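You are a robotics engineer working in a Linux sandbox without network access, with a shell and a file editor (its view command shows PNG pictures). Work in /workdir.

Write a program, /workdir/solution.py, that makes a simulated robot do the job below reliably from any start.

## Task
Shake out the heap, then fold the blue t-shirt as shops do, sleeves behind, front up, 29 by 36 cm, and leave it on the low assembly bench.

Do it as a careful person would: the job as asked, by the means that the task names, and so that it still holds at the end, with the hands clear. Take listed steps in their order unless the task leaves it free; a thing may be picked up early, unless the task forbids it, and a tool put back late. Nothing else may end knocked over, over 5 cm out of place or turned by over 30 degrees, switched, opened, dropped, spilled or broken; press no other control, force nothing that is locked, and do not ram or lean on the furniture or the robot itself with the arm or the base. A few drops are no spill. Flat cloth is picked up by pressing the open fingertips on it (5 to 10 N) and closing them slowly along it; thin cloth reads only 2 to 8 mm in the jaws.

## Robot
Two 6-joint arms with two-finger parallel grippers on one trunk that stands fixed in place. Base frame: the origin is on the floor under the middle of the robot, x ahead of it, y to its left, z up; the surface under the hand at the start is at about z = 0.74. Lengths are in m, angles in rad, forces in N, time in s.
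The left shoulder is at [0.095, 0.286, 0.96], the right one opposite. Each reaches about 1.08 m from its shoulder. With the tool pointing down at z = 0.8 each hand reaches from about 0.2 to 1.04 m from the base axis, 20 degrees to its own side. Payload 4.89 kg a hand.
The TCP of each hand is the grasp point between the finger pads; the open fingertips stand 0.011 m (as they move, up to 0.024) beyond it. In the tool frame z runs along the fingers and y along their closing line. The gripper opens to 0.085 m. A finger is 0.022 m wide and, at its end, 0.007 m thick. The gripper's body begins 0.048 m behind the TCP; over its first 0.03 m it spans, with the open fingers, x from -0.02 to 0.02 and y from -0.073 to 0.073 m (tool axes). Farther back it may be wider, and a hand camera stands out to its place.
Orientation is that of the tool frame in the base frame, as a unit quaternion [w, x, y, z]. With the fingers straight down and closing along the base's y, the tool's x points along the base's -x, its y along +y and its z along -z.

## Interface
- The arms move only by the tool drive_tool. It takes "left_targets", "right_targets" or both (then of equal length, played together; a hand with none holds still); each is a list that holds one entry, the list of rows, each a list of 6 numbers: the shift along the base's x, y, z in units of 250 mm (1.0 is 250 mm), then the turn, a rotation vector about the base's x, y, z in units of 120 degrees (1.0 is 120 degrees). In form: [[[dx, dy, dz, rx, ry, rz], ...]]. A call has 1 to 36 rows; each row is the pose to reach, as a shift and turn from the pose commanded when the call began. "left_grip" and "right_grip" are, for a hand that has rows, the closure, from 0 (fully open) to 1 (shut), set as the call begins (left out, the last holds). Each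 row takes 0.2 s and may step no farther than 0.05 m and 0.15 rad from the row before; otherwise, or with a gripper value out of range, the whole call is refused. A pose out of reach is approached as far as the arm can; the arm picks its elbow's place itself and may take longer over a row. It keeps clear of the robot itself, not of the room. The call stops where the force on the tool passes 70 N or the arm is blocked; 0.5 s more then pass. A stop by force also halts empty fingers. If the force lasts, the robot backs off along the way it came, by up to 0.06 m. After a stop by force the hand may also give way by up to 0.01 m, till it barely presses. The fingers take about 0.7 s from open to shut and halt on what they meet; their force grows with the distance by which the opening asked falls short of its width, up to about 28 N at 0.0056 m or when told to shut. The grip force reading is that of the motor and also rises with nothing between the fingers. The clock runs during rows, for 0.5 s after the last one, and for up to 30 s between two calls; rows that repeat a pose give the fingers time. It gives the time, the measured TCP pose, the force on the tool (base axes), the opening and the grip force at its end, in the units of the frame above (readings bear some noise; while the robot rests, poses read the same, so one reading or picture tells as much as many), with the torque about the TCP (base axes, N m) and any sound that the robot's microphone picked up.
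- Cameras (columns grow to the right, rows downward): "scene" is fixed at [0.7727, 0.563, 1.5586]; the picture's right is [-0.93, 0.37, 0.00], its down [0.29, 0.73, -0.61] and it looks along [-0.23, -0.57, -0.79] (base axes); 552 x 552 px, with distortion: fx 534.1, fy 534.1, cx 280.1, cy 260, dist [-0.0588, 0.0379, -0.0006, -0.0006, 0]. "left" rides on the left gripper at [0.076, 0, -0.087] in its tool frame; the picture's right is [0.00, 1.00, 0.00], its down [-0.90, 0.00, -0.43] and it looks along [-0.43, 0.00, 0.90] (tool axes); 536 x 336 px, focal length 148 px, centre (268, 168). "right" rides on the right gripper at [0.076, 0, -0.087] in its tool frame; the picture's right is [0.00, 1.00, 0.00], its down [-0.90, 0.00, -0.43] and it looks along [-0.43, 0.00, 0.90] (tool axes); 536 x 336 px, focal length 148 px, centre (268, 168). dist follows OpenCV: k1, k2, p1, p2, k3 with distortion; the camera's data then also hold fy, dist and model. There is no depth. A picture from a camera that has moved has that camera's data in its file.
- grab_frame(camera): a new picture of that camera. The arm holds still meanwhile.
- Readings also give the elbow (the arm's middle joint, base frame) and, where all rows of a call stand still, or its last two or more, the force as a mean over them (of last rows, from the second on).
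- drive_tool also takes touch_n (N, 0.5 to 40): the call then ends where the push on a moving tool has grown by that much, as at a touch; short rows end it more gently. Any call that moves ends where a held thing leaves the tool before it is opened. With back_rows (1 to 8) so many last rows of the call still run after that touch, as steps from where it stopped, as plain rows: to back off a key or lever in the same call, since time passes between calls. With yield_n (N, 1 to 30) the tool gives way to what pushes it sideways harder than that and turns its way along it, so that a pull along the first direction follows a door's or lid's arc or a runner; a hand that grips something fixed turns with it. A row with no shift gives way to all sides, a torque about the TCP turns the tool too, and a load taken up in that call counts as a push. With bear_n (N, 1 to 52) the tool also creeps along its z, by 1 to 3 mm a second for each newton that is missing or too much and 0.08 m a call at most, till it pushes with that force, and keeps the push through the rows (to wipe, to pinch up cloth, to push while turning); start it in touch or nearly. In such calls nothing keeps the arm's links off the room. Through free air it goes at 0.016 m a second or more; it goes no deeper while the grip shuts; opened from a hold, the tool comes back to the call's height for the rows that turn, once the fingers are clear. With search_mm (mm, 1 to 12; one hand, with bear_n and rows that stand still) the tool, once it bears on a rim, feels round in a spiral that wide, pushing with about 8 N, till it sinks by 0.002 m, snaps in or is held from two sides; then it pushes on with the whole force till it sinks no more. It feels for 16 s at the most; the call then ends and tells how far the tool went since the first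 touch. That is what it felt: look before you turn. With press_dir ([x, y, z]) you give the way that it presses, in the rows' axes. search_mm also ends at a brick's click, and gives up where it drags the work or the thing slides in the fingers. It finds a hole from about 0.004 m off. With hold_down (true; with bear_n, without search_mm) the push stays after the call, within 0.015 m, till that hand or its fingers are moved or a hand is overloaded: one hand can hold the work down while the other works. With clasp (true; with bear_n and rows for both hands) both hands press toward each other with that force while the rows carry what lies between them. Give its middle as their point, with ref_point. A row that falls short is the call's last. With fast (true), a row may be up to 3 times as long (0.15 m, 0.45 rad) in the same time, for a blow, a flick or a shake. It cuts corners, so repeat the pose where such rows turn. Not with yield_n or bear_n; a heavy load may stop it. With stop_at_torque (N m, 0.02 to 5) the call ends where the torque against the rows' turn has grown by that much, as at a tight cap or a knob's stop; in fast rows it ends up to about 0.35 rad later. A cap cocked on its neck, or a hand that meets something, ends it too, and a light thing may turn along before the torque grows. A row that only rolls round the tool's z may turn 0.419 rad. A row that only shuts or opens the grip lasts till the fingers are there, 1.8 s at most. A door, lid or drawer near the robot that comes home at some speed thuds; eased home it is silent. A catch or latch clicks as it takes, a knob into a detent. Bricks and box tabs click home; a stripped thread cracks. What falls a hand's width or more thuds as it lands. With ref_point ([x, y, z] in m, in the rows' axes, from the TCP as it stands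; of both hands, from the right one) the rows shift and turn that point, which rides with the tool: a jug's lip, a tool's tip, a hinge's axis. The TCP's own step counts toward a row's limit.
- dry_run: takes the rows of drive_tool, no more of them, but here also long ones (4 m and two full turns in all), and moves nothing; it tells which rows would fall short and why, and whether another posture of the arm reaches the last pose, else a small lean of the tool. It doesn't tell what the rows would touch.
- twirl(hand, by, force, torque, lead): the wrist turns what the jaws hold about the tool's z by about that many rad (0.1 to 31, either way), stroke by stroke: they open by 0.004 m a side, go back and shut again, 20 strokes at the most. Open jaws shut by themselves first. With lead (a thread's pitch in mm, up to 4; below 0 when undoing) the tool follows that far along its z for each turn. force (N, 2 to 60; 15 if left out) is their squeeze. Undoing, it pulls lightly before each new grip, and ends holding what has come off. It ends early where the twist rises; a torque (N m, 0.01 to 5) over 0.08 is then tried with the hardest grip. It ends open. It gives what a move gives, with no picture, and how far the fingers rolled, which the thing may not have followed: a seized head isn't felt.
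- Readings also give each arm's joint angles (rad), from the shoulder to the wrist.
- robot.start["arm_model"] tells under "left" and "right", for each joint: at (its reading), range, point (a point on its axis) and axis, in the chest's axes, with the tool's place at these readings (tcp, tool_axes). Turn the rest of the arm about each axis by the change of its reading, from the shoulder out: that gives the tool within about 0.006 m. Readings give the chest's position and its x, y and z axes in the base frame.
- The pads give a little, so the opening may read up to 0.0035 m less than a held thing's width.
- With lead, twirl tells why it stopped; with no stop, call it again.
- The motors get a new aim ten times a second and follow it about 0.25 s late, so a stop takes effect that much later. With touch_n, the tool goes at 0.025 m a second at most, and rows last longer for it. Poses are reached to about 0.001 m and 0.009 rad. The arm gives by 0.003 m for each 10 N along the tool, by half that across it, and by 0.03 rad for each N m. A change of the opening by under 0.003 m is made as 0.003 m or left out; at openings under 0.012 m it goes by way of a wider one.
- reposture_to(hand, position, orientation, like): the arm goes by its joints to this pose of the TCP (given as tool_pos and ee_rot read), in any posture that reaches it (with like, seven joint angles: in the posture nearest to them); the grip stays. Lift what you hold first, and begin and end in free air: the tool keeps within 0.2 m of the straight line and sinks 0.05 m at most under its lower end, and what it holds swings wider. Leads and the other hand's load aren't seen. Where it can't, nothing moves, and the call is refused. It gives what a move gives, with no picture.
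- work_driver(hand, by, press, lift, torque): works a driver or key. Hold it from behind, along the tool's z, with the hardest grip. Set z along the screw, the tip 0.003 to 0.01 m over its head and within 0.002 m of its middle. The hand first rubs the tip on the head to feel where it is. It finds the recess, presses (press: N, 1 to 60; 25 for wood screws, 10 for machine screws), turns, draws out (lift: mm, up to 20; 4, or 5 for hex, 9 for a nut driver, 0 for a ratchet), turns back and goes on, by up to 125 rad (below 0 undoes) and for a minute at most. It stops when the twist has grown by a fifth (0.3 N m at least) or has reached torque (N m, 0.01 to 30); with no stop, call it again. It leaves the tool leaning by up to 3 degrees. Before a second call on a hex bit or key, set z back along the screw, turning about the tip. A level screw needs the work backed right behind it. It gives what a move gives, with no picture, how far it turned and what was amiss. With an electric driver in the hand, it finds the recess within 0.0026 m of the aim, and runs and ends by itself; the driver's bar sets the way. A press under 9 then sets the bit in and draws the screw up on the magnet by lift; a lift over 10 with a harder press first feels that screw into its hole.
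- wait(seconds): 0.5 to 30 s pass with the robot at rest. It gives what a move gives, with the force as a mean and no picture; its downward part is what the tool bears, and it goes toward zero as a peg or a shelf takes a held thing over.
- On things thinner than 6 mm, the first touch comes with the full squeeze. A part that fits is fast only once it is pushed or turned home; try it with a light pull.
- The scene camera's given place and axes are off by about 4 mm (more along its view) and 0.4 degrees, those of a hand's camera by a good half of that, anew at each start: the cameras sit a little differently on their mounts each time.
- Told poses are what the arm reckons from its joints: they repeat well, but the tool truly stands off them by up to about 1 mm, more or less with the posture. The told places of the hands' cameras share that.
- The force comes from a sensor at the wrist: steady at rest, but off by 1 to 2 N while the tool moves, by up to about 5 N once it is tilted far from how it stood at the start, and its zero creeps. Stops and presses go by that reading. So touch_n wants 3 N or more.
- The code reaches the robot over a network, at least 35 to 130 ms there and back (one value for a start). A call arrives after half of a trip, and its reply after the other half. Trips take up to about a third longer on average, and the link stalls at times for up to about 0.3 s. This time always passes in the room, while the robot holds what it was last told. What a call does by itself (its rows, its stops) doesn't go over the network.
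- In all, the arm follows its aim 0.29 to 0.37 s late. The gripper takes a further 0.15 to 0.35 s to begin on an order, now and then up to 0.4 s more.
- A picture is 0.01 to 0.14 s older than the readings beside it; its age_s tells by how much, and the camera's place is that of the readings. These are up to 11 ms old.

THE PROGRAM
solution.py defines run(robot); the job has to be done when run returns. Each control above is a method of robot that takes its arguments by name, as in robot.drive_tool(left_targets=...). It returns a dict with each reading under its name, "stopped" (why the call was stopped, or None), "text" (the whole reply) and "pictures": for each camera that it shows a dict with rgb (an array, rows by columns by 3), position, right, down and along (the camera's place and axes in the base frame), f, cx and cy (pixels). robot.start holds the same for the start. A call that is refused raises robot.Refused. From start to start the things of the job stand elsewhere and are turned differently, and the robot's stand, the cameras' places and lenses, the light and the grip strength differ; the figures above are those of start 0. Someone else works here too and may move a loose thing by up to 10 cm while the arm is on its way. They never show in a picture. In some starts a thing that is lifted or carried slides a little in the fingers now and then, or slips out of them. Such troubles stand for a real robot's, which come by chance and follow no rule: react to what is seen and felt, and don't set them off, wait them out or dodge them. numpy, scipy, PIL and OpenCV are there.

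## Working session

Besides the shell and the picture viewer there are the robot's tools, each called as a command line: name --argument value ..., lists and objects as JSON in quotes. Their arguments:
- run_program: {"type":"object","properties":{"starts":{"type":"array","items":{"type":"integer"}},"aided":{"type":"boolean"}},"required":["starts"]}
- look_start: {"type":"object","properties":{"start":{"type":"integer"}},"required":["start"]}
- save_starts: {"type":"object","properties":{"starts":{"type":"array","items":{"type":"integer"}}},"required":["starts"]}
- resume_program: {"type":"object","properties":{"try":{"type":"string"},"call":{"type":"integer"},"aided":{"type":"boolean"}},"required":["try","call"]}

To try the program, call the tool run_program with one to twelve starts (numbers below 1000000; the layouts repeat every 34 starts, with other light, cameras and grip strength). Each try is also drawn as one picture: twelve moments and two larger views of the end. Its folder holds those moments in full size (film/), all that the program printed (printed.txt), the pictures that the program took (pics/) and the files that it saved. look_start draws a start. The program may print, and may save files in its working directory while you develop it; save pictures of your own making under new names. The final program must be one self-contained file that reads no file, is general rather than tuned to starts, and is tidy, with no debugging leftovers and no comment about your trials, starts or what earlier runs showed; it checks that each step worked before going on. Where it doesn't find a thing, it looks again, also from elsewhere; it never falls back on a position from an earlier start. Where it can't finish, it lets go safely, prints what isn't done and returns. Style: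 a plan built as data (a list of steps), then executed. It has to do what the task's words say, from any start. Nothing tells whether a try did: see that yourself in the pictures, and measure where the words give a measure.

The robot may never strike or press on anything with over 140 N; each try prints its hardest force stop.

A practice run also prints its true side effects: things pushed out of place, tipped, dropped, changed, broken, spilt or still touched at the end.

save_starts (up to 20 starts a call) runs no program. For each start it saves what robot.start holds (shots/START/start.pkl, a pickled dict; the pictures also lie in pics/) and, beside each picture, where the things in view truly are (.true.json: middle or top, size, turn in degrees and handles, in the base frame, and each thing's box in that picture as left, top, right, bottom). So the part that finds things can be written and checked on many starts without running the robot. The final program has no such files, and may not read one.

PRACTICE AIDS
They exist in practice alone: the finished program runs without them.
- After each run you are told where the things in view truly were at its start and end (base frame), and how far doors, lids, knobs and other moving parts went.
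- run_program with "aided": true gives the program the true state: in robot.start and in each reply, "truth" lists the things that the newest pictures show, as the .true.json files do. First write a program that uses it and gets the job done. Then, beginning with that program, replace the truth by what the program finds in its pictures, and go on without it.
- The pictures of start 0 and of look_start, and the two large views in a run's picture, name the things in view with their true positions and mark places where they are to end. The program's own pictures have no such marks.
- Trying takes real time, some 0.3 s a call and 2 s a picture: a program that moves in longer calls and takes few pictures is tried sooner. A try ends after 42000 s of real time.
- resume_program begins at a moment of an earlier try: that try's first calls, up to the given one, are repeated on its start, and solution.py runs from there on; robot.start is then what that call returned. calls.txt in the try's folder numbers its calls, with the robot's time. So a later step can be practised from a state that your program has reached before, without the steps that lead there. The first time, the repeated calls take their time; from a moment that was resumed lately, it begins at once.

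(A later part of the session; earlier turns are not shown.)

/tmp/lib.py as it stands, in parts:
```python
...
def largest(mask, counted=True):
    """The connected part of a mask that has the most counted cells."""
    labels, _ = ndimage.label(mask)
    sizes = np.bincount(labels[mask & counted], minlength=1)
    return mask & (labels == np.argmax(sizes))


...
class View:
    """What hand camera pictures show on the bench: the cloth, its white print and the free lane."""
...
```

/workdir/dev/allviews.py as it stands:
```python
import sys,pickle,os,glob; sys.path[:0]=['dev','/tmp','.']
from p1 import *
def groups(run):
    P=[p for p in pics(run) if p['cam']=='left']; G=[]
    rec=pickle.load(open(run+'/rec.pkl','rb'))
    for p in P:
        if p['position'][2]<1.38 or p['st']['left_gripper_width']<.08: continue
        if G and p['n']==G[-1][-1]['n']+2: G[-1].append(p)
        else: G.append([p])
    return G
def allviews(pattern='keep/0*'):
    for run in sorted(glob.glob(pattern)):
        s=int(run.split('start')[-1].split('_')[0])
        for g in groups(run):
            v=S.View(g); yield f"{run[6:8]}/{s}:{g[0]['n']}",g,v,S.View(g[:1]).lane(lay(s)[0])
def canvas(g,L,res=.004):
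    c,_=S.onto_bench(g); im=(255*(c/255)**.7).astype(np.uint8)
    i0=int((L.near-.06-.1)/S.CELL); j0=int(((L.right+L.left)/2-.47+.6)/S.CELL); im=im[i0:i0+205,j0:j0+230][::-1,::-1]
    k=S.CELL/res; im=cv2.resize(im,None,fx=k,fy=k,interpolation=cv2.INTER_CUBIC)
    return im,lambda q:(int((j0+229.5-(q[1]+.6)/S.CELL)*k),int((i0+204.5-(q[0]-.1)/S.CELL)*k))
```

View /workdir/v/a.png

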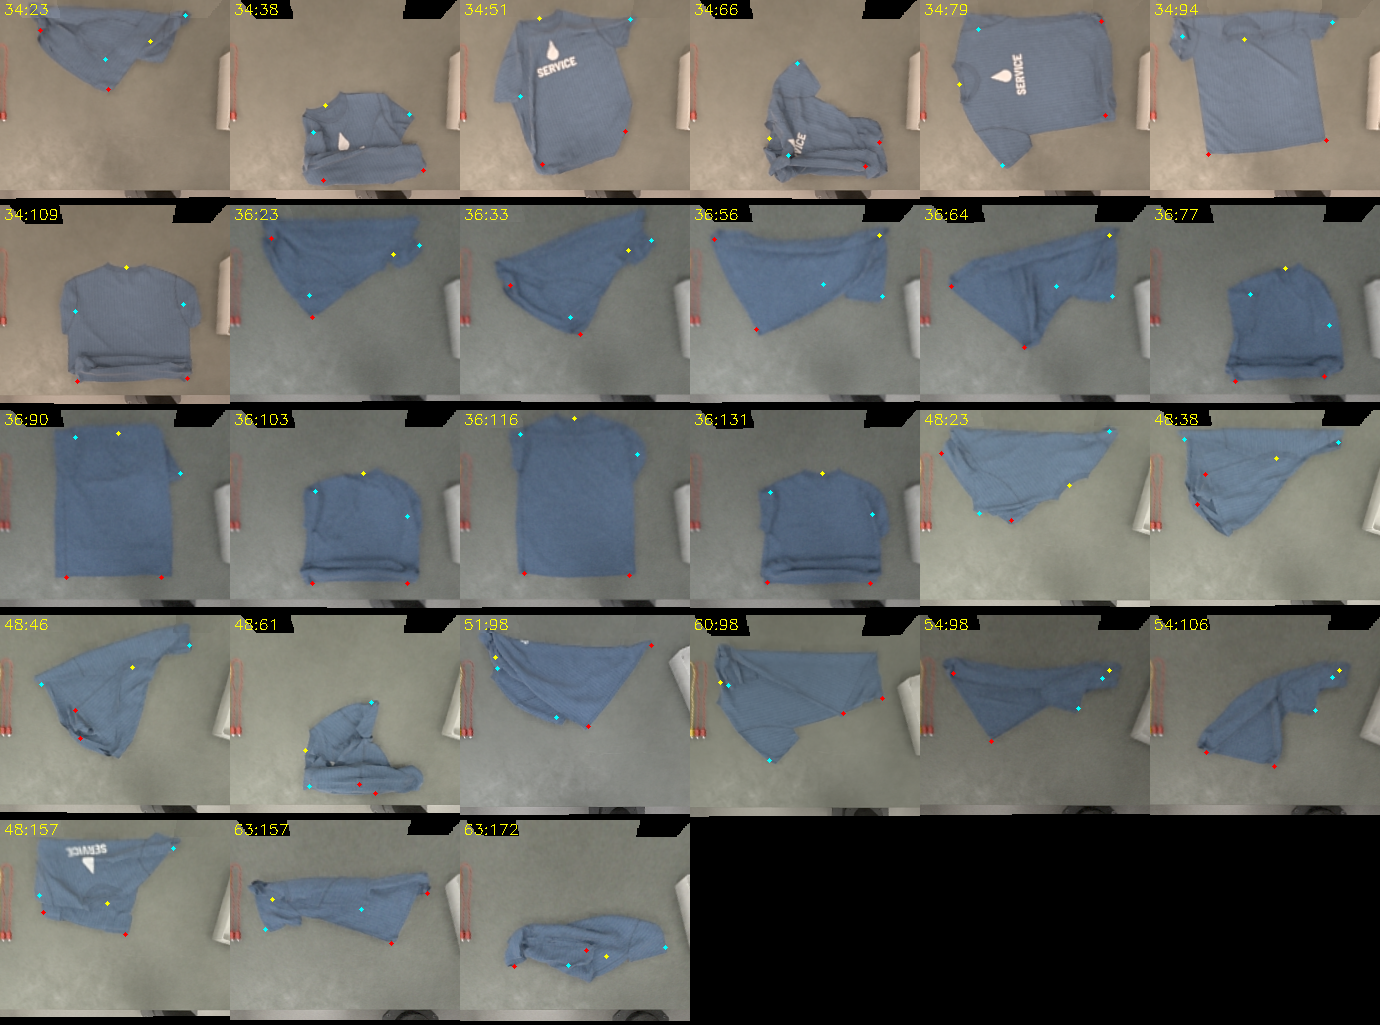

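```bash
cd /workdir; cat dev/c3.py | head -40; cat dev/mock1.py; cat dev/m1.py; cat build.sh keep.sh
```

```text
from allviews import *
import pickle
if not os.path.exists('/tmp/views.pkl') or len(sys.argv)>1:
    pickle.dump([(n,g,L.__dict__) for n,g,v,L in allviews()],open('/tmp/views.pkl','wb'))
for name,g,L in pickle.load(open('/tmp/views.pkl','rb')):
    v=S.View(g); t=g[0]['truth']
    if v.area<.11: continue
    neck=np.array(t['neck'][:2]); oc=np.array(t['own_corners'])[:,:2]
    m,o,a=v.collar(np.arange(-1.4,1.4,.06),.13)
    al=S.toward(a); ac=S.toward(a+np.pi/2)
    tips=[v.corner(sg*ac-.5*al, v.outline[(v.outline-o)@al<.25]) for sg in (1,-1)]
    s=f'{name:10s} A{v.area:.2f} near: {m*1000:.1f} a{a:+.1f} err{np.linalg.norm(o-neck):.2f} u '+' '.join(f'{(q-o)@ac:+.2f}/{(q-o)@al:.2f}({np.linalg.norm(oc[2:]-q,axis=1).min():.2f})' for q in tips)
    l=v.corner([0.2,1]); n=v.corner([-1,0.1])
    s+=f' | hem {np.linalg.norm(l-n):.2f} pt {v.pointedness(n[None],.1)[0]:.2f} e({np.linalg.norm(oc[:2]-l,axis=1).min():.2f},{np.linalg.norm(oc[:2]-n,axis=1).min():.2f})'
    for hw in (.13,.2):
        m,o,a=v.collar(np.pi+np.arange(-.45,.46,.03),hw)
        s+=f' | far{hw} {m*1000:.1f} a{a-np.pi:+.2f} err{np.linalg.norm(o-neck):.2f}'
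    print(s)
import sys,pickle,json,numpy as np,os,time,cv2
sys.path[:0]=['/tmp','/workdir/dev']; import lib as S
from scipy.spatial.transform import Rotation as Ro
from scipy import ndimage
from p1 import lay
class M:
    class Refused(Exception): pass
    def __init__(s,n):
        s.start=pickle.load(open(f'/workdir/shots/{n}/start.pkl','rb')); s.st=dict(s.start); s.bad=[]; s.lays={}; s.tag=''; s.ya=lay(n)[1]
    def grab_frame(s,camera): return s.st
    def drive_tool(s,**k):
        st0=s.st; st=s.st=dict(s.st); PP={}
        for h in S.HANDS:
            if h+'_targets' not in k: continue
            rows=np.array(k[h+'_targets'][0]); assert 1<=len(rows)<=36; p0=np.array(st[h+'_tool_pos']); r0=Ro.from_quat(np.roll(st[h+'_ee_rot'],-1)); p,r=p0,r0; m=3 if k.get('fast') else 1
            for row in rows:
                p1=p0+row[:3]*.25; r1=Ro.from_rotvec(row[3:]*S.ROW_TURN)*r0
                assert np.linalg.norm(p1-p)<=.05*m and (r1*r.inv()).magnitude()<=.15*m
                PP.setdefault(h,[]).append((p1,r1)); p,r=p1,r1
            st[h+'_tool_pos']=p.tolist(); st[h+'_ee_rot']=np.roll(r.as_quat(),1).tolist()
            if h+'_grip' in k: assert 0<=k[h+'_grip']<=1; st[h+'_gripper_width']=max(.004,.085*(1-k[h+'_grip']))
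        worst=None; s.rows=PP; s.p0={h:np.array(st0[h+'_tool_pos']) for h in PP}
        if s.tag.endswith(':lay'): s.lays.setdefault(s.tag,[]).append((s.p0,PP))
        for i in range(len(rows)):
            q={h:PP[h][i] if h in PP else (np.array(st[h+'_tool_pos']),Ro.from_quat(np.roll(st[h+'_ee_rot'],-1))) for h in S.HANDS}
            o={h:S.postures(h,*q[h]) for h in S.HANDS}
            c=(np.linalg.norm(o['left'][1][0][:,None]-o['right'][1][0],axis=-1)-S.ARM_RADII[:,None]-S.ARM_RADII).min()
            cr=max(S.crowding(h,q[h][0],Ro.concatenate([q[h][1]]),s.ya)[0] for h in q)
            if (c<0.03 or cr>0.012 or not all(v[0][0] for v in o.values())) and (worst is None or c<worst[0]): worst=(c,f'{s.tag} row{i}/{len(rows)} c={c:.3f} cr={cr:.3f} '+' '.join(f"{h[0]}{(q[h][0]-[0,0,.74]).round(2)}{'' if o[h][0][0] else 'X'}" for h in q))
        if worst: s.bad.append(worst[1])
        if os.environ.get('V'): print(round(st['time_s'],1),s.tag,{h:' '.join('%.1f'%np.arccos(-r.as_matrix()[2,2].clip(-1,1)) for p,r in v) for h,v in PP.items()})
        st['time_s']+=len(rows)*.2+.7
        return st
RV=S.View
def fake(poly,L,pr=None):
    v=RV.__new__(RV); m=np.zeros(S.GRID.shape[:2],np.uint8)
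    cv2.fillPoly(m,[np.round((np.array(poly)-S.GRID[0,0])/S.CELL)[:,::-1].astype(np.int32)],1)
    v.cloth=m>0; v.seen=np.ones_like(v.cloth); v.cells=S.GRID[v.cloth]; v.area=len(v.cells)*S.CELL**2; v.outline=S.GRID[v.cloth&~ndimage.binary_erosion(v.cloth)]; v.tree=S.cKDTree(v.cells)
    v.print=None if pr is None else np.array(pr); v.lane=lambda e:L; v.near_edge=lambda:L.near
    return v
from collections import Counter
def go(n):
    m=M(n); L=S.Lane(*lay(n)); W=S.Worker(m); x0,ya,yb=lay(n); cur=[None]; S.View=lambda p:cur[0]
    P=lambda pts:[(x0+a,ya+b) for a,b in pts]; hy=yb-.45-.09-ya; xe=min(.62,S.reach_ahead(ya+.08,1.02)-x0); wl=min(.83,yb-ya-.05)
    def shirt(x,y,r,l,top=.675): return P([(x,y-min(r,.235)),(x+.4,y-min(r,.25)),(x+.4,y-r),(x+top-.03-.0*r,y-min(r,.15)),(x+top,y-.075),(x+top,y+.075),(x+top-.03,y+min(l,.15)),(x+.4,y+l),(x+.4,y+min(l,.25)),(x,y+min(l,.235))])
    T=P([(.08,.16),(xe-.15,.16),(xe,.07),(xe,.72),(xe-.15,.63),(.08,.63)])
    far=min(S.reach_ahead(ya+.11,.9),x0+.52)-x0-.02
    col=P([(far-v,.33+u) for u,v in [(-.235,far-.02),(-.27,.2),(-.26,.07)]+[(-u,v) for u,v in S.SHOULDER_LINE[::-1]]+[(u,v) for u,v in S.SHOULDER_LINE]+[(.26,.07),(.27,.2),(.235,far-.02)]])
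    nocol=P([(.02,.1),(far-.1,.08),(far-.1,.58),(.02,.56)])
    def dia(sg):
        tip=np.array([xe-.06,wl-.03 if sg>0 else .1]); ac=S.toward(-sg*.8+np.pi/2); al=S.toward(-sg*.8); o=tip-sg*.36*ac-.13*al
        return P([o+u*ac+v*al for u,v in [(-.25,.27),(-.36,.13)]+[(-u,v) for u,v in S.SHOULDER_LINE[::-1]]+[(u,v) for u,v in S.SHOULDER_LINE]+[(.36,.13)]+[(.25,.27)]][::int(sg)]+[(xe,.07 if sg>0 else wl)])
    def half(x,w,y,r,l): return P([(x,y-min(r,.245)),(x+w*.08,y-r),(x+w*.3,y-r),(x+w*.36,y-.075),(x+w*.36,y+.075),(x+w*.3,y+l),(x+w*.08,y+l),(x,y+min(l,.245))])
    fx=min(x0+.45,S.reach_ahead(ya+.12,.92))-.355-x0
    states=[('heap',P([(.14,hy+.12),(.2,hy-.08),(.38,hy-.05),(.36,hy+.07)]),None,None),
      ('dia1',dia(1),None,S.shake_out),('dia2',dia(-1),None,S.shake_out),
      ('hem3',P([(xe,.07),(xe-.33,wl-.25),(xe,wl)]),None,S.shake_out),('hem3b',P([(xe,.07),(xe-.35,min(wl-.3,.44-ya)),(xe,min(wl,.72-ya))]),None,S.shake_out),
      ('T',T,None,S.spread_sleeves),('colF',col,(x0+.35,ya+.33),S.spread_shoulders),('colB',col,None,S.spread_shoulders),('nocol',nocol,None,S.spread_shoulders),
      ('halfN',half(.48,-1,.32,.28,.28),(x0+.36,ya+.32),S.fold_in_half),('rightN',half(.48,-1,.22,.145,.28),(x0+.36,ya+.22),S.fold_right),
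      ('halfF',half(fx,1,.32,.28,.28),(x0+fx+.12,ya+.32),S.fold_in_half),('rightF',half(fx,1,.22,.145,.28),(x0+fx+.12,ya+.22),S.fold_right)]
    out=[]
    for name,poly,pr,last in states:
        cur[0]=fake(poly,L,pr); m.tag=name+':survey'; t0=W.time(); v=W.survey(); st,moves=S.next_step(v,L,last,Counter())
        try:
          for mv,*a in moves:
            m.tag=name+':'+mv.__name__
            if mv.__name__=='pinch_trail_end': e=a[0]+[0,.03]; cur[0]=fake([e,e+[.1,.15],e+[-.1,.15]],L)
            if 0: l,r=a[0]['left'],a[0]['right']; cur[0]=fake([l+[.02,-.02],r+[-.02,-.02],r+[.05,.4],l+[0,.4]],L)
            mv(W,*a)
        except S.Setback as e: m.bad.append(f'{m.tag} SETBACK {e}'); W.grips={}
        out.append(f'{name}>{st.build.__name__[-9:]} {W.time()-t0:.0f}')
    print(n,np.round(lay(n),2),*(out if len(sys.argv)<4 else []))
    for b in m.bad: print('    ',b)
    return m
if __name__=='__main__':
  for n in map(int,sys.argv[1:]):
    t=time.time(); go(n)
  print('cpu',time.time()-t)
from allviews import *
import re
for run in sorted(glob.glob(sys.argv[1])):
    prev=None
    rec={n:(name,kw,res) for n,name,kw,res in pickle.load(open(run+'/rec.pkl','rb'))}
    for g in groups(run):
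        v=S.View(g); sh=v.area>.07 and S.folded_sheet(v)
        if not sh: continue
        r,l=sh.sides(np.array([.04,.12,.2,.27])); t=g[0]['truth']
        s=f"{run[5:]}:{g[0]['n']} len {sh.length:.3f} printv {sh.local(v.print)[1]:.3f} R{r.round(3)} L{l.round(3)} ptp {np.ptp(sh.u):.3f} fill {v.area/np.ptp(sh.u)/np.ptp(sh.v):.2f}"
        if t: c=np.array(t['corners'])[:,:2]; s+=f" true {np.linalg.norm(c-np.roll(c,1,0),axis=1).round(3)} top {t['top_z']-.74:.3f}"
        n=g[-1]['n']
        if n+4 in rec and 'right_tool_pos' in rec[n+1][2]:
            P=lambda k:np.mean([sh.local(np.array(rec[k][2][h+'_tool_pos'][:2]))[0] for h in S.HANDS])
            s+=f" | pinch {P(n+1):.3f} drag {P(n+4)-P(n+1):.3f}"
        print(s)
cd /workdir; cat src/*.py dev/var.py > /tmp/lib.py; cat src/*.py dev/var.py dev/proxy.py > solution.py; python3 -c "import solution"
cd /workdir; for d in runs/$1_*; do mkdir -p keep/$(basename $d); cp -r $d/pics $d/rec.pkl $d/log.txt keep/$(basename $d)/; done
```

```bash
cd /workdir; sh build.sh; cd /workdir; cat > dev/w1.py <<'EOF'
from allviews import *
from scipy import ndimage
for run in sorted(glob.glob('keep/01[2-9]*')):
    out=[]
    for g in groups(run):
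        v=S.View(g)
        white=v.cloth&(v.brightness>.25)
        w2=white&(v.blueness<.22)
        big=white&S.largest(ndimage.binary_dilation(white,iterations=6),white)
        out.append(f"{g[0]['n']}:{big.sum()}/{w2.sum()}")
    print(run[5:],' '.join(out))
EOF
python3 dev/w1.py; python3 dev/m1.py 'keep/01[56]*' | cut -c1-260
```

```text
012_start1 2:0/0 23:282/251 38:31/27 50:443/374 64:461/348 72:436/324 80:362/294 88:388/314
012_start12 2:0/0 23:22/21 33:522/454 45:505/442 53:489/417 61:436/388
012_start16 2:0/0 23:172/146 38:38/31 48:489/420 62:478/399 70:474/386 78:488/417 86:424/359
012_start29 2:0/0 23:0/0 44:0/0 57:54/47 70:203/200 91:0/0 104:0/0 116:0/0
012_start3 2:0/0 23:0/0 46:69/76 59:28/22 82:0/0 97:0/0 110:0/0
012_start30 2:0/0 23:0/0 36:0/0 48:0/0 60:337/282 68:286/265
014_start30 45:0/0
015_start30 10:175/154 22:515/420 30:460/411 38:423/387
016_start34 2:0/0 23:0/0 38:118/111 51:471/331 66:92/66 79:496/373 94:0/0 109:0/0 121:483/357 129:431/335 137:381/304
016_start36 2:0/0 23:0/0 33:0/0 56:0/0 64:0/0 77:0/0 90:0/0 103:0/0 116:0/0 131:0/0 143:502/458 151:511/465 159:434/401
016_start37 2:0/0 23:0/0 38:0/0 53:477/391 65:472/406 73:473/387 81:416/348
016_start42 2:0/0 23:0/0 36:0/0 49:463/378 61:470/388 69:486/365 77:464/400
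016_start43 2:0/0 23:53/53 38:4/4 51:0/0 63:489/443 71:444/419 79:433/419 87:398/382 108:275/275 123:0/0 138:0/0 150:493/437 158:464/446 166:449/418 174:443/429
016_start44 2:0/0 23:0/0 31:0/0 44:423/349 56:453/362 64:423/354 72:355/298 87:108/64 102:108/59 115:61/57 136:426/341 149:0/0 162:0/0 174:446/363 182:394/339
016_start48 2:0/0 23:0/0 38:0/0 46:0/0 61:0/0 82:0/0 95:0/0 108:471/388 120:485/407 128:460/391 136:469/383 157:389/336 172:0/0 193:0/0
016_start51 2:0/0 23:99/91 36:0/0 49:0/0 61:472/367 69:414/343 77:362/304 98:10/10 121:320/274 134:5/4 147:0/0 159:493/390 167:432/345 175:359/275
016_start54 2:0/0 23:72/61 36:32/32 49:0/0 61:532/431 69:506/409 77:470/405 98:0/0 106:0/0 119:0/0 140:468/421 153:0/0 166:0/0 178:534/439
016_start55 2:0/0 23:110/105 36:0/0 49:0/0 61:556/452 69:514/433 77:410/365
016_start60 2:0/0 23:398/354 36:91/88 49:0/0 61:474/395 69:452/362 77:413/359 98:0/0 119:468/408 132:0/0 145:0/0 157:458/365 165:459/370 180:0/0
016_start63 2:0/0 23:0/0 36:0/0 49:28/21 61:0/0 82:250/226 95:30/28 108:0/0 120:482/403 128:471/403 136:456/407 157:0/0 172:0/0 185:0/0
015_start30:10 len 0.366 printv 0.168 R[-0.23  -0.278 -0.278 -0.262] L[0.252 0.304 0.28  0.256] ptp 0.580 fill 0.82 true [0.248 0.467 0.223 0.51 ] top 0.065 | pinch 0.002 drag -0.000
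015_start30:22 len 0.360 printv 0.127 R[-0.24  -0.267 -0.243 -0.214] L[0.251 0.268 0.26  0.245] ptp 0.543 fill 0.84 true [0.271 0.488 0.305 0.428] top 0.040 | pinch -0.126 drag -0.107
015_start30:30 len 0.356 printv 0.125 R[-0.114 -0.118 -0.123 -0.118] L[0.257 0.276 0.26  0.252] ptp 0.398 fill 0.89 true [0.273 0.355 0.333 0.355] top 0.038 | pinch 0.145 drag 0.015
015_start30:38 len 0.355 printv 0.125 R[-0.118 -0.124 -0.121 -0.114] L[0.188 0.182 0.181 0.172] ptp 0.311 fill 0.93 true [0.292 0.3   0.326 0.281] top 0.043
016_start34:121 len 0.333 printv 0.106 R[-0.248 -0.296 -0.256 -0.248] L[0.234 0.27  0.246 0.226] ptp 0.568 fill 0.88 true [0.317 0.47  0.312 0.468] top 0.057 | pinch -0.138 drag -0.100
016_start34:129 len 0.329 printv 0.108 R[-0.142 -0.148 -0.149 -0.095] L[0.236 0.271 0.245 0.219] ptp 0.435 fill 0.83 true [0.322 0.362 0.25  0.354] top 0.055 | pinch 0.109 drag 0.015
016_start34:137 len 0.318 printv 0.110 R[-0.15  -0.154 -0.155 -0.147] L[0.108 0.112 0.107 0.103] ptp 0.284 fill 0.87 true [0.297 0.254 0.248 0.246] top 0.057
016_start36:143 len 0.323 printv 0.116 R[-0.248 -0.314 -0.284 -0.242] L[0.23  0.248 0.234 0.233] ptp 0.565 fill 0.88 true [0.294 0.471 0.308 0.464] top 0.043 | pinch -0.138 drag -0.112
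016_start36:151 len 0.319 printv 0.118 R[-0.142 -0.143 -0.145 -0.054] L[0.232 0.255 0.237 0.232] ptp 0.400 fill 0.88 true [0.294 0.373 0.244 0.348] top 0.050 | pinch 0.116 drag 0.015
016_start36:159 len 0.317 printv 0.116 R[-0.15  -0.156 -0.153 -0.046] L[0.112 0.118 0.117 0.112] ptp 0.281 fill 0.87 true [0.316 0.25  0.243 0.238] top 0.061
016_start37:65 len 0.349 printv 0.123 R[-0.246 -0.282 -0.27  -0.234] L[0.24  0.248 0.236 0.244] ptp 0.528 fill 0.89 true [0.293 0.484 0.305 0.445] top 0.030 | pinch -0.138 drag -0.104
016_start37:73 len 0.348 printv 0.121 R[-0.142 -0.139 -0.14  -0.137] L[0.245 0.248 0.243 0.249] ptp 0.393 fill 0.92 true [0.37  0.319 0.38  0.293] top 0.036 | pinch 0.118 drag 0.015
016_start37:81 len 0.342 printv 0.114 R[-0.149 -0.141 -0.14  -0.136] L[0.117 0.118 0.123 0.127] ptp 0.276 fill 0.92 true [0.228 0.321 0.264 0.311] top 0.052
016_start42:61 len 0.352 printv 0.124 R[-0.25  -0.269 -0.252 -0.227] L[0.244 0.265 0.25  0.236] ptp 0.533 fill 0.87 true [0.259 0.485 0.299 0.459] top 0.040 | pinch -0.137 drag -0.114
016_start42:69 len 0.351 printv 0.122 R[-0.135 -0.139 -0.139 -0.138] L[0.24  0.268 0.256 0.249] ptp 0.409 fill 0.90 true [0.268 0.366 0.32  0.383] top 0.039 | pinch 0.119 drag 0.015
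016_start42:77 len 0.350 printv 0.124 R[-0.139 -0.145 -0.142 -0.139] L[0.124 0.134 0.133 0.128] ptp 0.281 fill 0.94 true [0.323 0.246 0.321 0.269] top 0.038
016_start43:63 len 0.329 printv 0.112 R[-0.245 -0.265 -0.249 -0.249] L[0.237 0.277 0.249 0.225] ptp 0.552 fill 0.90 true [0.318 0.476 0.307 0.465] top 0.045 | pinch -0.138 drag -0.096
016_start43:71 len 0.329 printv 0.110 R[-0.139 -0.145 -0.172 -0.054] L[0.24  0.281 0.251 0.224] ptp 0.465 fill 0.80 true [0.251 0.393 0.24  0.418] top 0.048 | pinch -0.137 drag -0.016
016_start43:79 len 0.335 printv 0.108 R[-0.141 -0.144 -0.158 -0.153] L[0.242 0.287 0.252 0.222] ptp 0.465 fill 0.78 true [0.318 0.389 0.23  0.365] top 0.061 | pinch 0.104 drag 0.015
016_start43:150 len 0.333 printv 0.113 R[-0.243 -0.287 -0.263 -0.223] L[0.251 0.283 0.255 0.255] ptp 0.580 fill 0.86 true [0.476 0.317 0.492 0.313] top 0.049 | pinch -0.138 drag -0.097
016_start43:158 len 0.321 printv 0.113 R[-0.153 -0.161 -0.173 -0.109] L[0.25  0.286 0.254 0.254] ptp 0.480 fill 0.83 true [0.312 0.438 0.225 0.389] top 0.053 | pinch -0.138 drag -0.016
016_start43:166 len 0.320 printv 0.112 R[-0.142 -0.155 -0.163 -0.108] L[0.256 0.287 0.259 0.258] ptp 0.462 fill 0.84 true [0.314 0.418 0.224 0.366] top 0.050 | pinch 0.105 drag 0.015
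016_start43:174 len 0.335 printv 0.113 R[-0.158 -0.169 -0.173 -0.129] L[0.104 0.113 0.109 0.106] ptp 0.288 fill 0.86 true [0.313 0.276 0.234 0.226] top 0.049
016_start44:56 len 0.354 printv 0.128 R[-0.239 -0.29  -0.272 -0.239] L[0.252 0.249 0.25  0.256] ptp 0.544 fill 0.87 true [0.294 0.477 0.291 0.456] top 0.036 | pinch -0.138 drag -0.107
016_start44:64 len 0.352 printv 0.125 R[-0.133 -0.137 -0.137 -0.132] L[0.258 0.258 0.262 0.266] ptp 0.404 fill 0.92 true [0.292 0.365 0.318 0.389] top 0.041 | pinch 0.121 drag 0.016
016_start44:136 len 0.371 printv 0.118 R[-0.384 -0.306 -0.227 -0.25 ] L[0.312 0.274 0.216 0.125] ptp 0.712 fill 0.61 true [0.277 0.47  0.392 0.676] top 0.044 | pinch 0.041 drag -0.043
016_start44:174 len 0.333 printv 0.107 R[-0.241 -0.239 -0.233 -0.231] L[0.245 0.299 0.273 0.227] ptp 0.544 fill 0.89 true [0.312 0.443 0.315 0.478] top 0.058 | pinch -0.138 drag -0.081
016_start44:182 len 0.332 printv 0.105 R[-0.135 -0.136 -0.146 -0.07 ] L[0.252 0.307 0.282 0.237] ptp 0.463 fill 0.81 true [0.31  0.368 0.243 0.378] top 0.066 | pinch 0.118 drag 0.015
016_start48:120 len 0.341 printv 0.120 R[-0.236 -0.29  -0.276 -0.23 ] L[0.246 0.272 0.266 0.228] ptp 0.565 fill 0.85 true [0.272 0.474 0.235 0.476] top 0.039 | pinch -0.138 drag -0.098
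016_start48:128 len 0.343 printv 0.116 R[-0.159 -0.154 -0.148 -0.15 ] L[0.247 0.277 0.274 0.24 ] ptp 0.438 fill 0.89 true [0.283 0.393 0.282 0.383] top 0.045 | pinch 0.104 drag 0.015
016_start48:157 len 0.375 printv 0.059 R[-0.337 -0.263 -0.201 -0.183] L[0.205 0.207 0.213 0.18 ] ptp 0.575 fill 0.67 true [0.339 0.431 0.548 0.304] top 0.049 | pinch 0.003 drag -0.145
016_start51:61 len 0.329 printv 0.111 R[-0.237 -0.234 -0.236 -0.241] L[0.253 0.308 0.274 0.237] ptp 0.548 fill 0.90 true [0.298 0.463 0.312 0.487] top 0.042 | pinch -0.138 drag -0.086
016_start51:69 len 0.326 printv 0.111 R[-0.146 -0.143 -0.148 -0.044] L[0.248 0.307 0.274 0.238] ptp 0.457 fill 0.82 true [0.302 0.368 0.243 0.385] top 0.048 | pinch 0.113 drag 0.016
016_start51:121 len 0.395 printv 0.114 R[-0.283 -0.266 -0.23  -0.146] L[0.324 0.264 0.221 0.248] ptp 0.662 fill 0.58 true [0.508 0.487 0.298 0.644] top 0.061 | pinch -0.033 drag 0.084
016_start51:159 len 0.330 printv 0.109 R[-0.243 -0.277 -0.255 -0.241] L[0.239 0.245 0.235 0.233] ptp 0.521 fill 0.92 true [0.32  0.472 0.306 0.483] top 0.054 | pinch -0.138 drag -0.105
016_start51:167 len 0.335 printv 0.105 R[-0.133 -0.134 -0.143 -0.05 ] L[0.237 0.241 0.232 0.224] ptp 0.384 fill 0.86 true [0.322 0.367 0.242 0.361] top 0.050 | pinch 0.121 drag 0.015
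016_start51:175 len 0.321 printv 0.101 R[-0.141 -0.144 -0.155 -0.09 ] L[0.126 0.126 0.127 0.116] ptp 0.289 fill 0.85 true [0.313 0.239 0.253 0.237] top 0.066
016_start54:61 len 0.345 printv 0.093 R[-0.231 -0.234 -0.236 -0.242] L[0.253 0.294 0.284 0.234] ptp 0.543 fill 0.88 true [0.461 0.301 0.486 0.316] top 0.056 | pinch -0.138 drag -0.077
016_start54:69 len 0.343 printv 0.093 R[-0.135 -0.142 -0.152 -0.126] L[0.257 0.298 0.284 0.241] ptp 0.454 fill 0.87 true [0.318 0.364 0.316 0.368] top 0.053 | pinch 0.114 drag 0.015
016_start54:178 len 0.332 printv 0.107 R[-0.239 -0.273 -0.238 -0.211] L[0.251 0.265 0.256 0.251] ptp 0.552 fill 0.88 true [0.463 0.309 0.484 0.29 ] top 0.042
016_start55:61 len 0.325 printv 0.114 R[-0.246 -0.272 -0.257 -0.243] L[0.248 0.298 0.265 0.235] ptp 0.573 fill 0.89 true [0.307 0.47  0.31  0.487] top 0.045 | pinch -0.138 drag -0.092
016_start55:69 len 0.323 printv 0.114 R[-0.142 -0.14  -0.141 -0.127] L[0.248 0.302 0.265 0.239] ptp 0.447 fill 0.84 true [0.309 0.381 0.236 0.37 ] top 0.050 | pinch 0.115 drag 0.015
016_start55:77 len 0.323 printv 0.116 R[-0.144 -0.144 -0.147 -0.128] L[0.115 0.112 0.109 0.102] ptp 0.274 fill 0.84 true [0.313 0.234 0.238 0.239] top 0.062
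016_start60:23 len 0.372 printv 0.113 R[-0.337 -0.291 -0.222 -0.256] L[0.234 0.223 0.176 0.106] ptp 0.644 fill 0.54 true [0.486 0.505 0.625 0.295] top 0.041 | pinch 0.006 drag -0.103
016_start60:61 len 0.329 printv 0.111 R[-0.243 -0.297 -0.258 -0.233] L[0.247 0.274 0.244 0.25 ] ptp 0.583 fill 0.85 true [0.305 0.475 0.312 0.488] top 0.041 | pinch -0.139 drag -0.082
016_start60:69 len 0.320 printv 0.107 R[-0.141 -0.147 -0.149 -0.019] L[0.253 0.279 0.249 0.247] ptp 0.449 fill 0.84 true [0.309 0.398 0.239 0.386] top 0.050 | pinch 0.108 drag 0.015
016_start60:157 len 0.318 printv 0.114 R[-0.241 -0.296 -0.255 -0.235] L[0.25  0.27  0.263 0.244] ptp 0.568 fill 0.88 true [0.47  0.302 0.486 0.29 ] top 0.048 | pinch -0.138 drag -0.090
016_start63:120 len 0.331 printv 0.108 R[-0.239 -0.305 -0.28  -0.231] L[0.244 0.257 0.238 0.24 ] ptp 0.562 fill 0.89 true [0.462 0.32  0.484 0.311] top 0.046 | pinch -0.138 drag -0.107
016_start63:128 len 0.320 printv 0.107 R[-0.146 -0.146 -0.161 -0.107] L[0.244 0.257 0.242 0.247] ptp 0.433 fill 0.88 true [0.316 0.393 0.243 0.379] top 0.051 | pinch 0.102 drag 0.015
```

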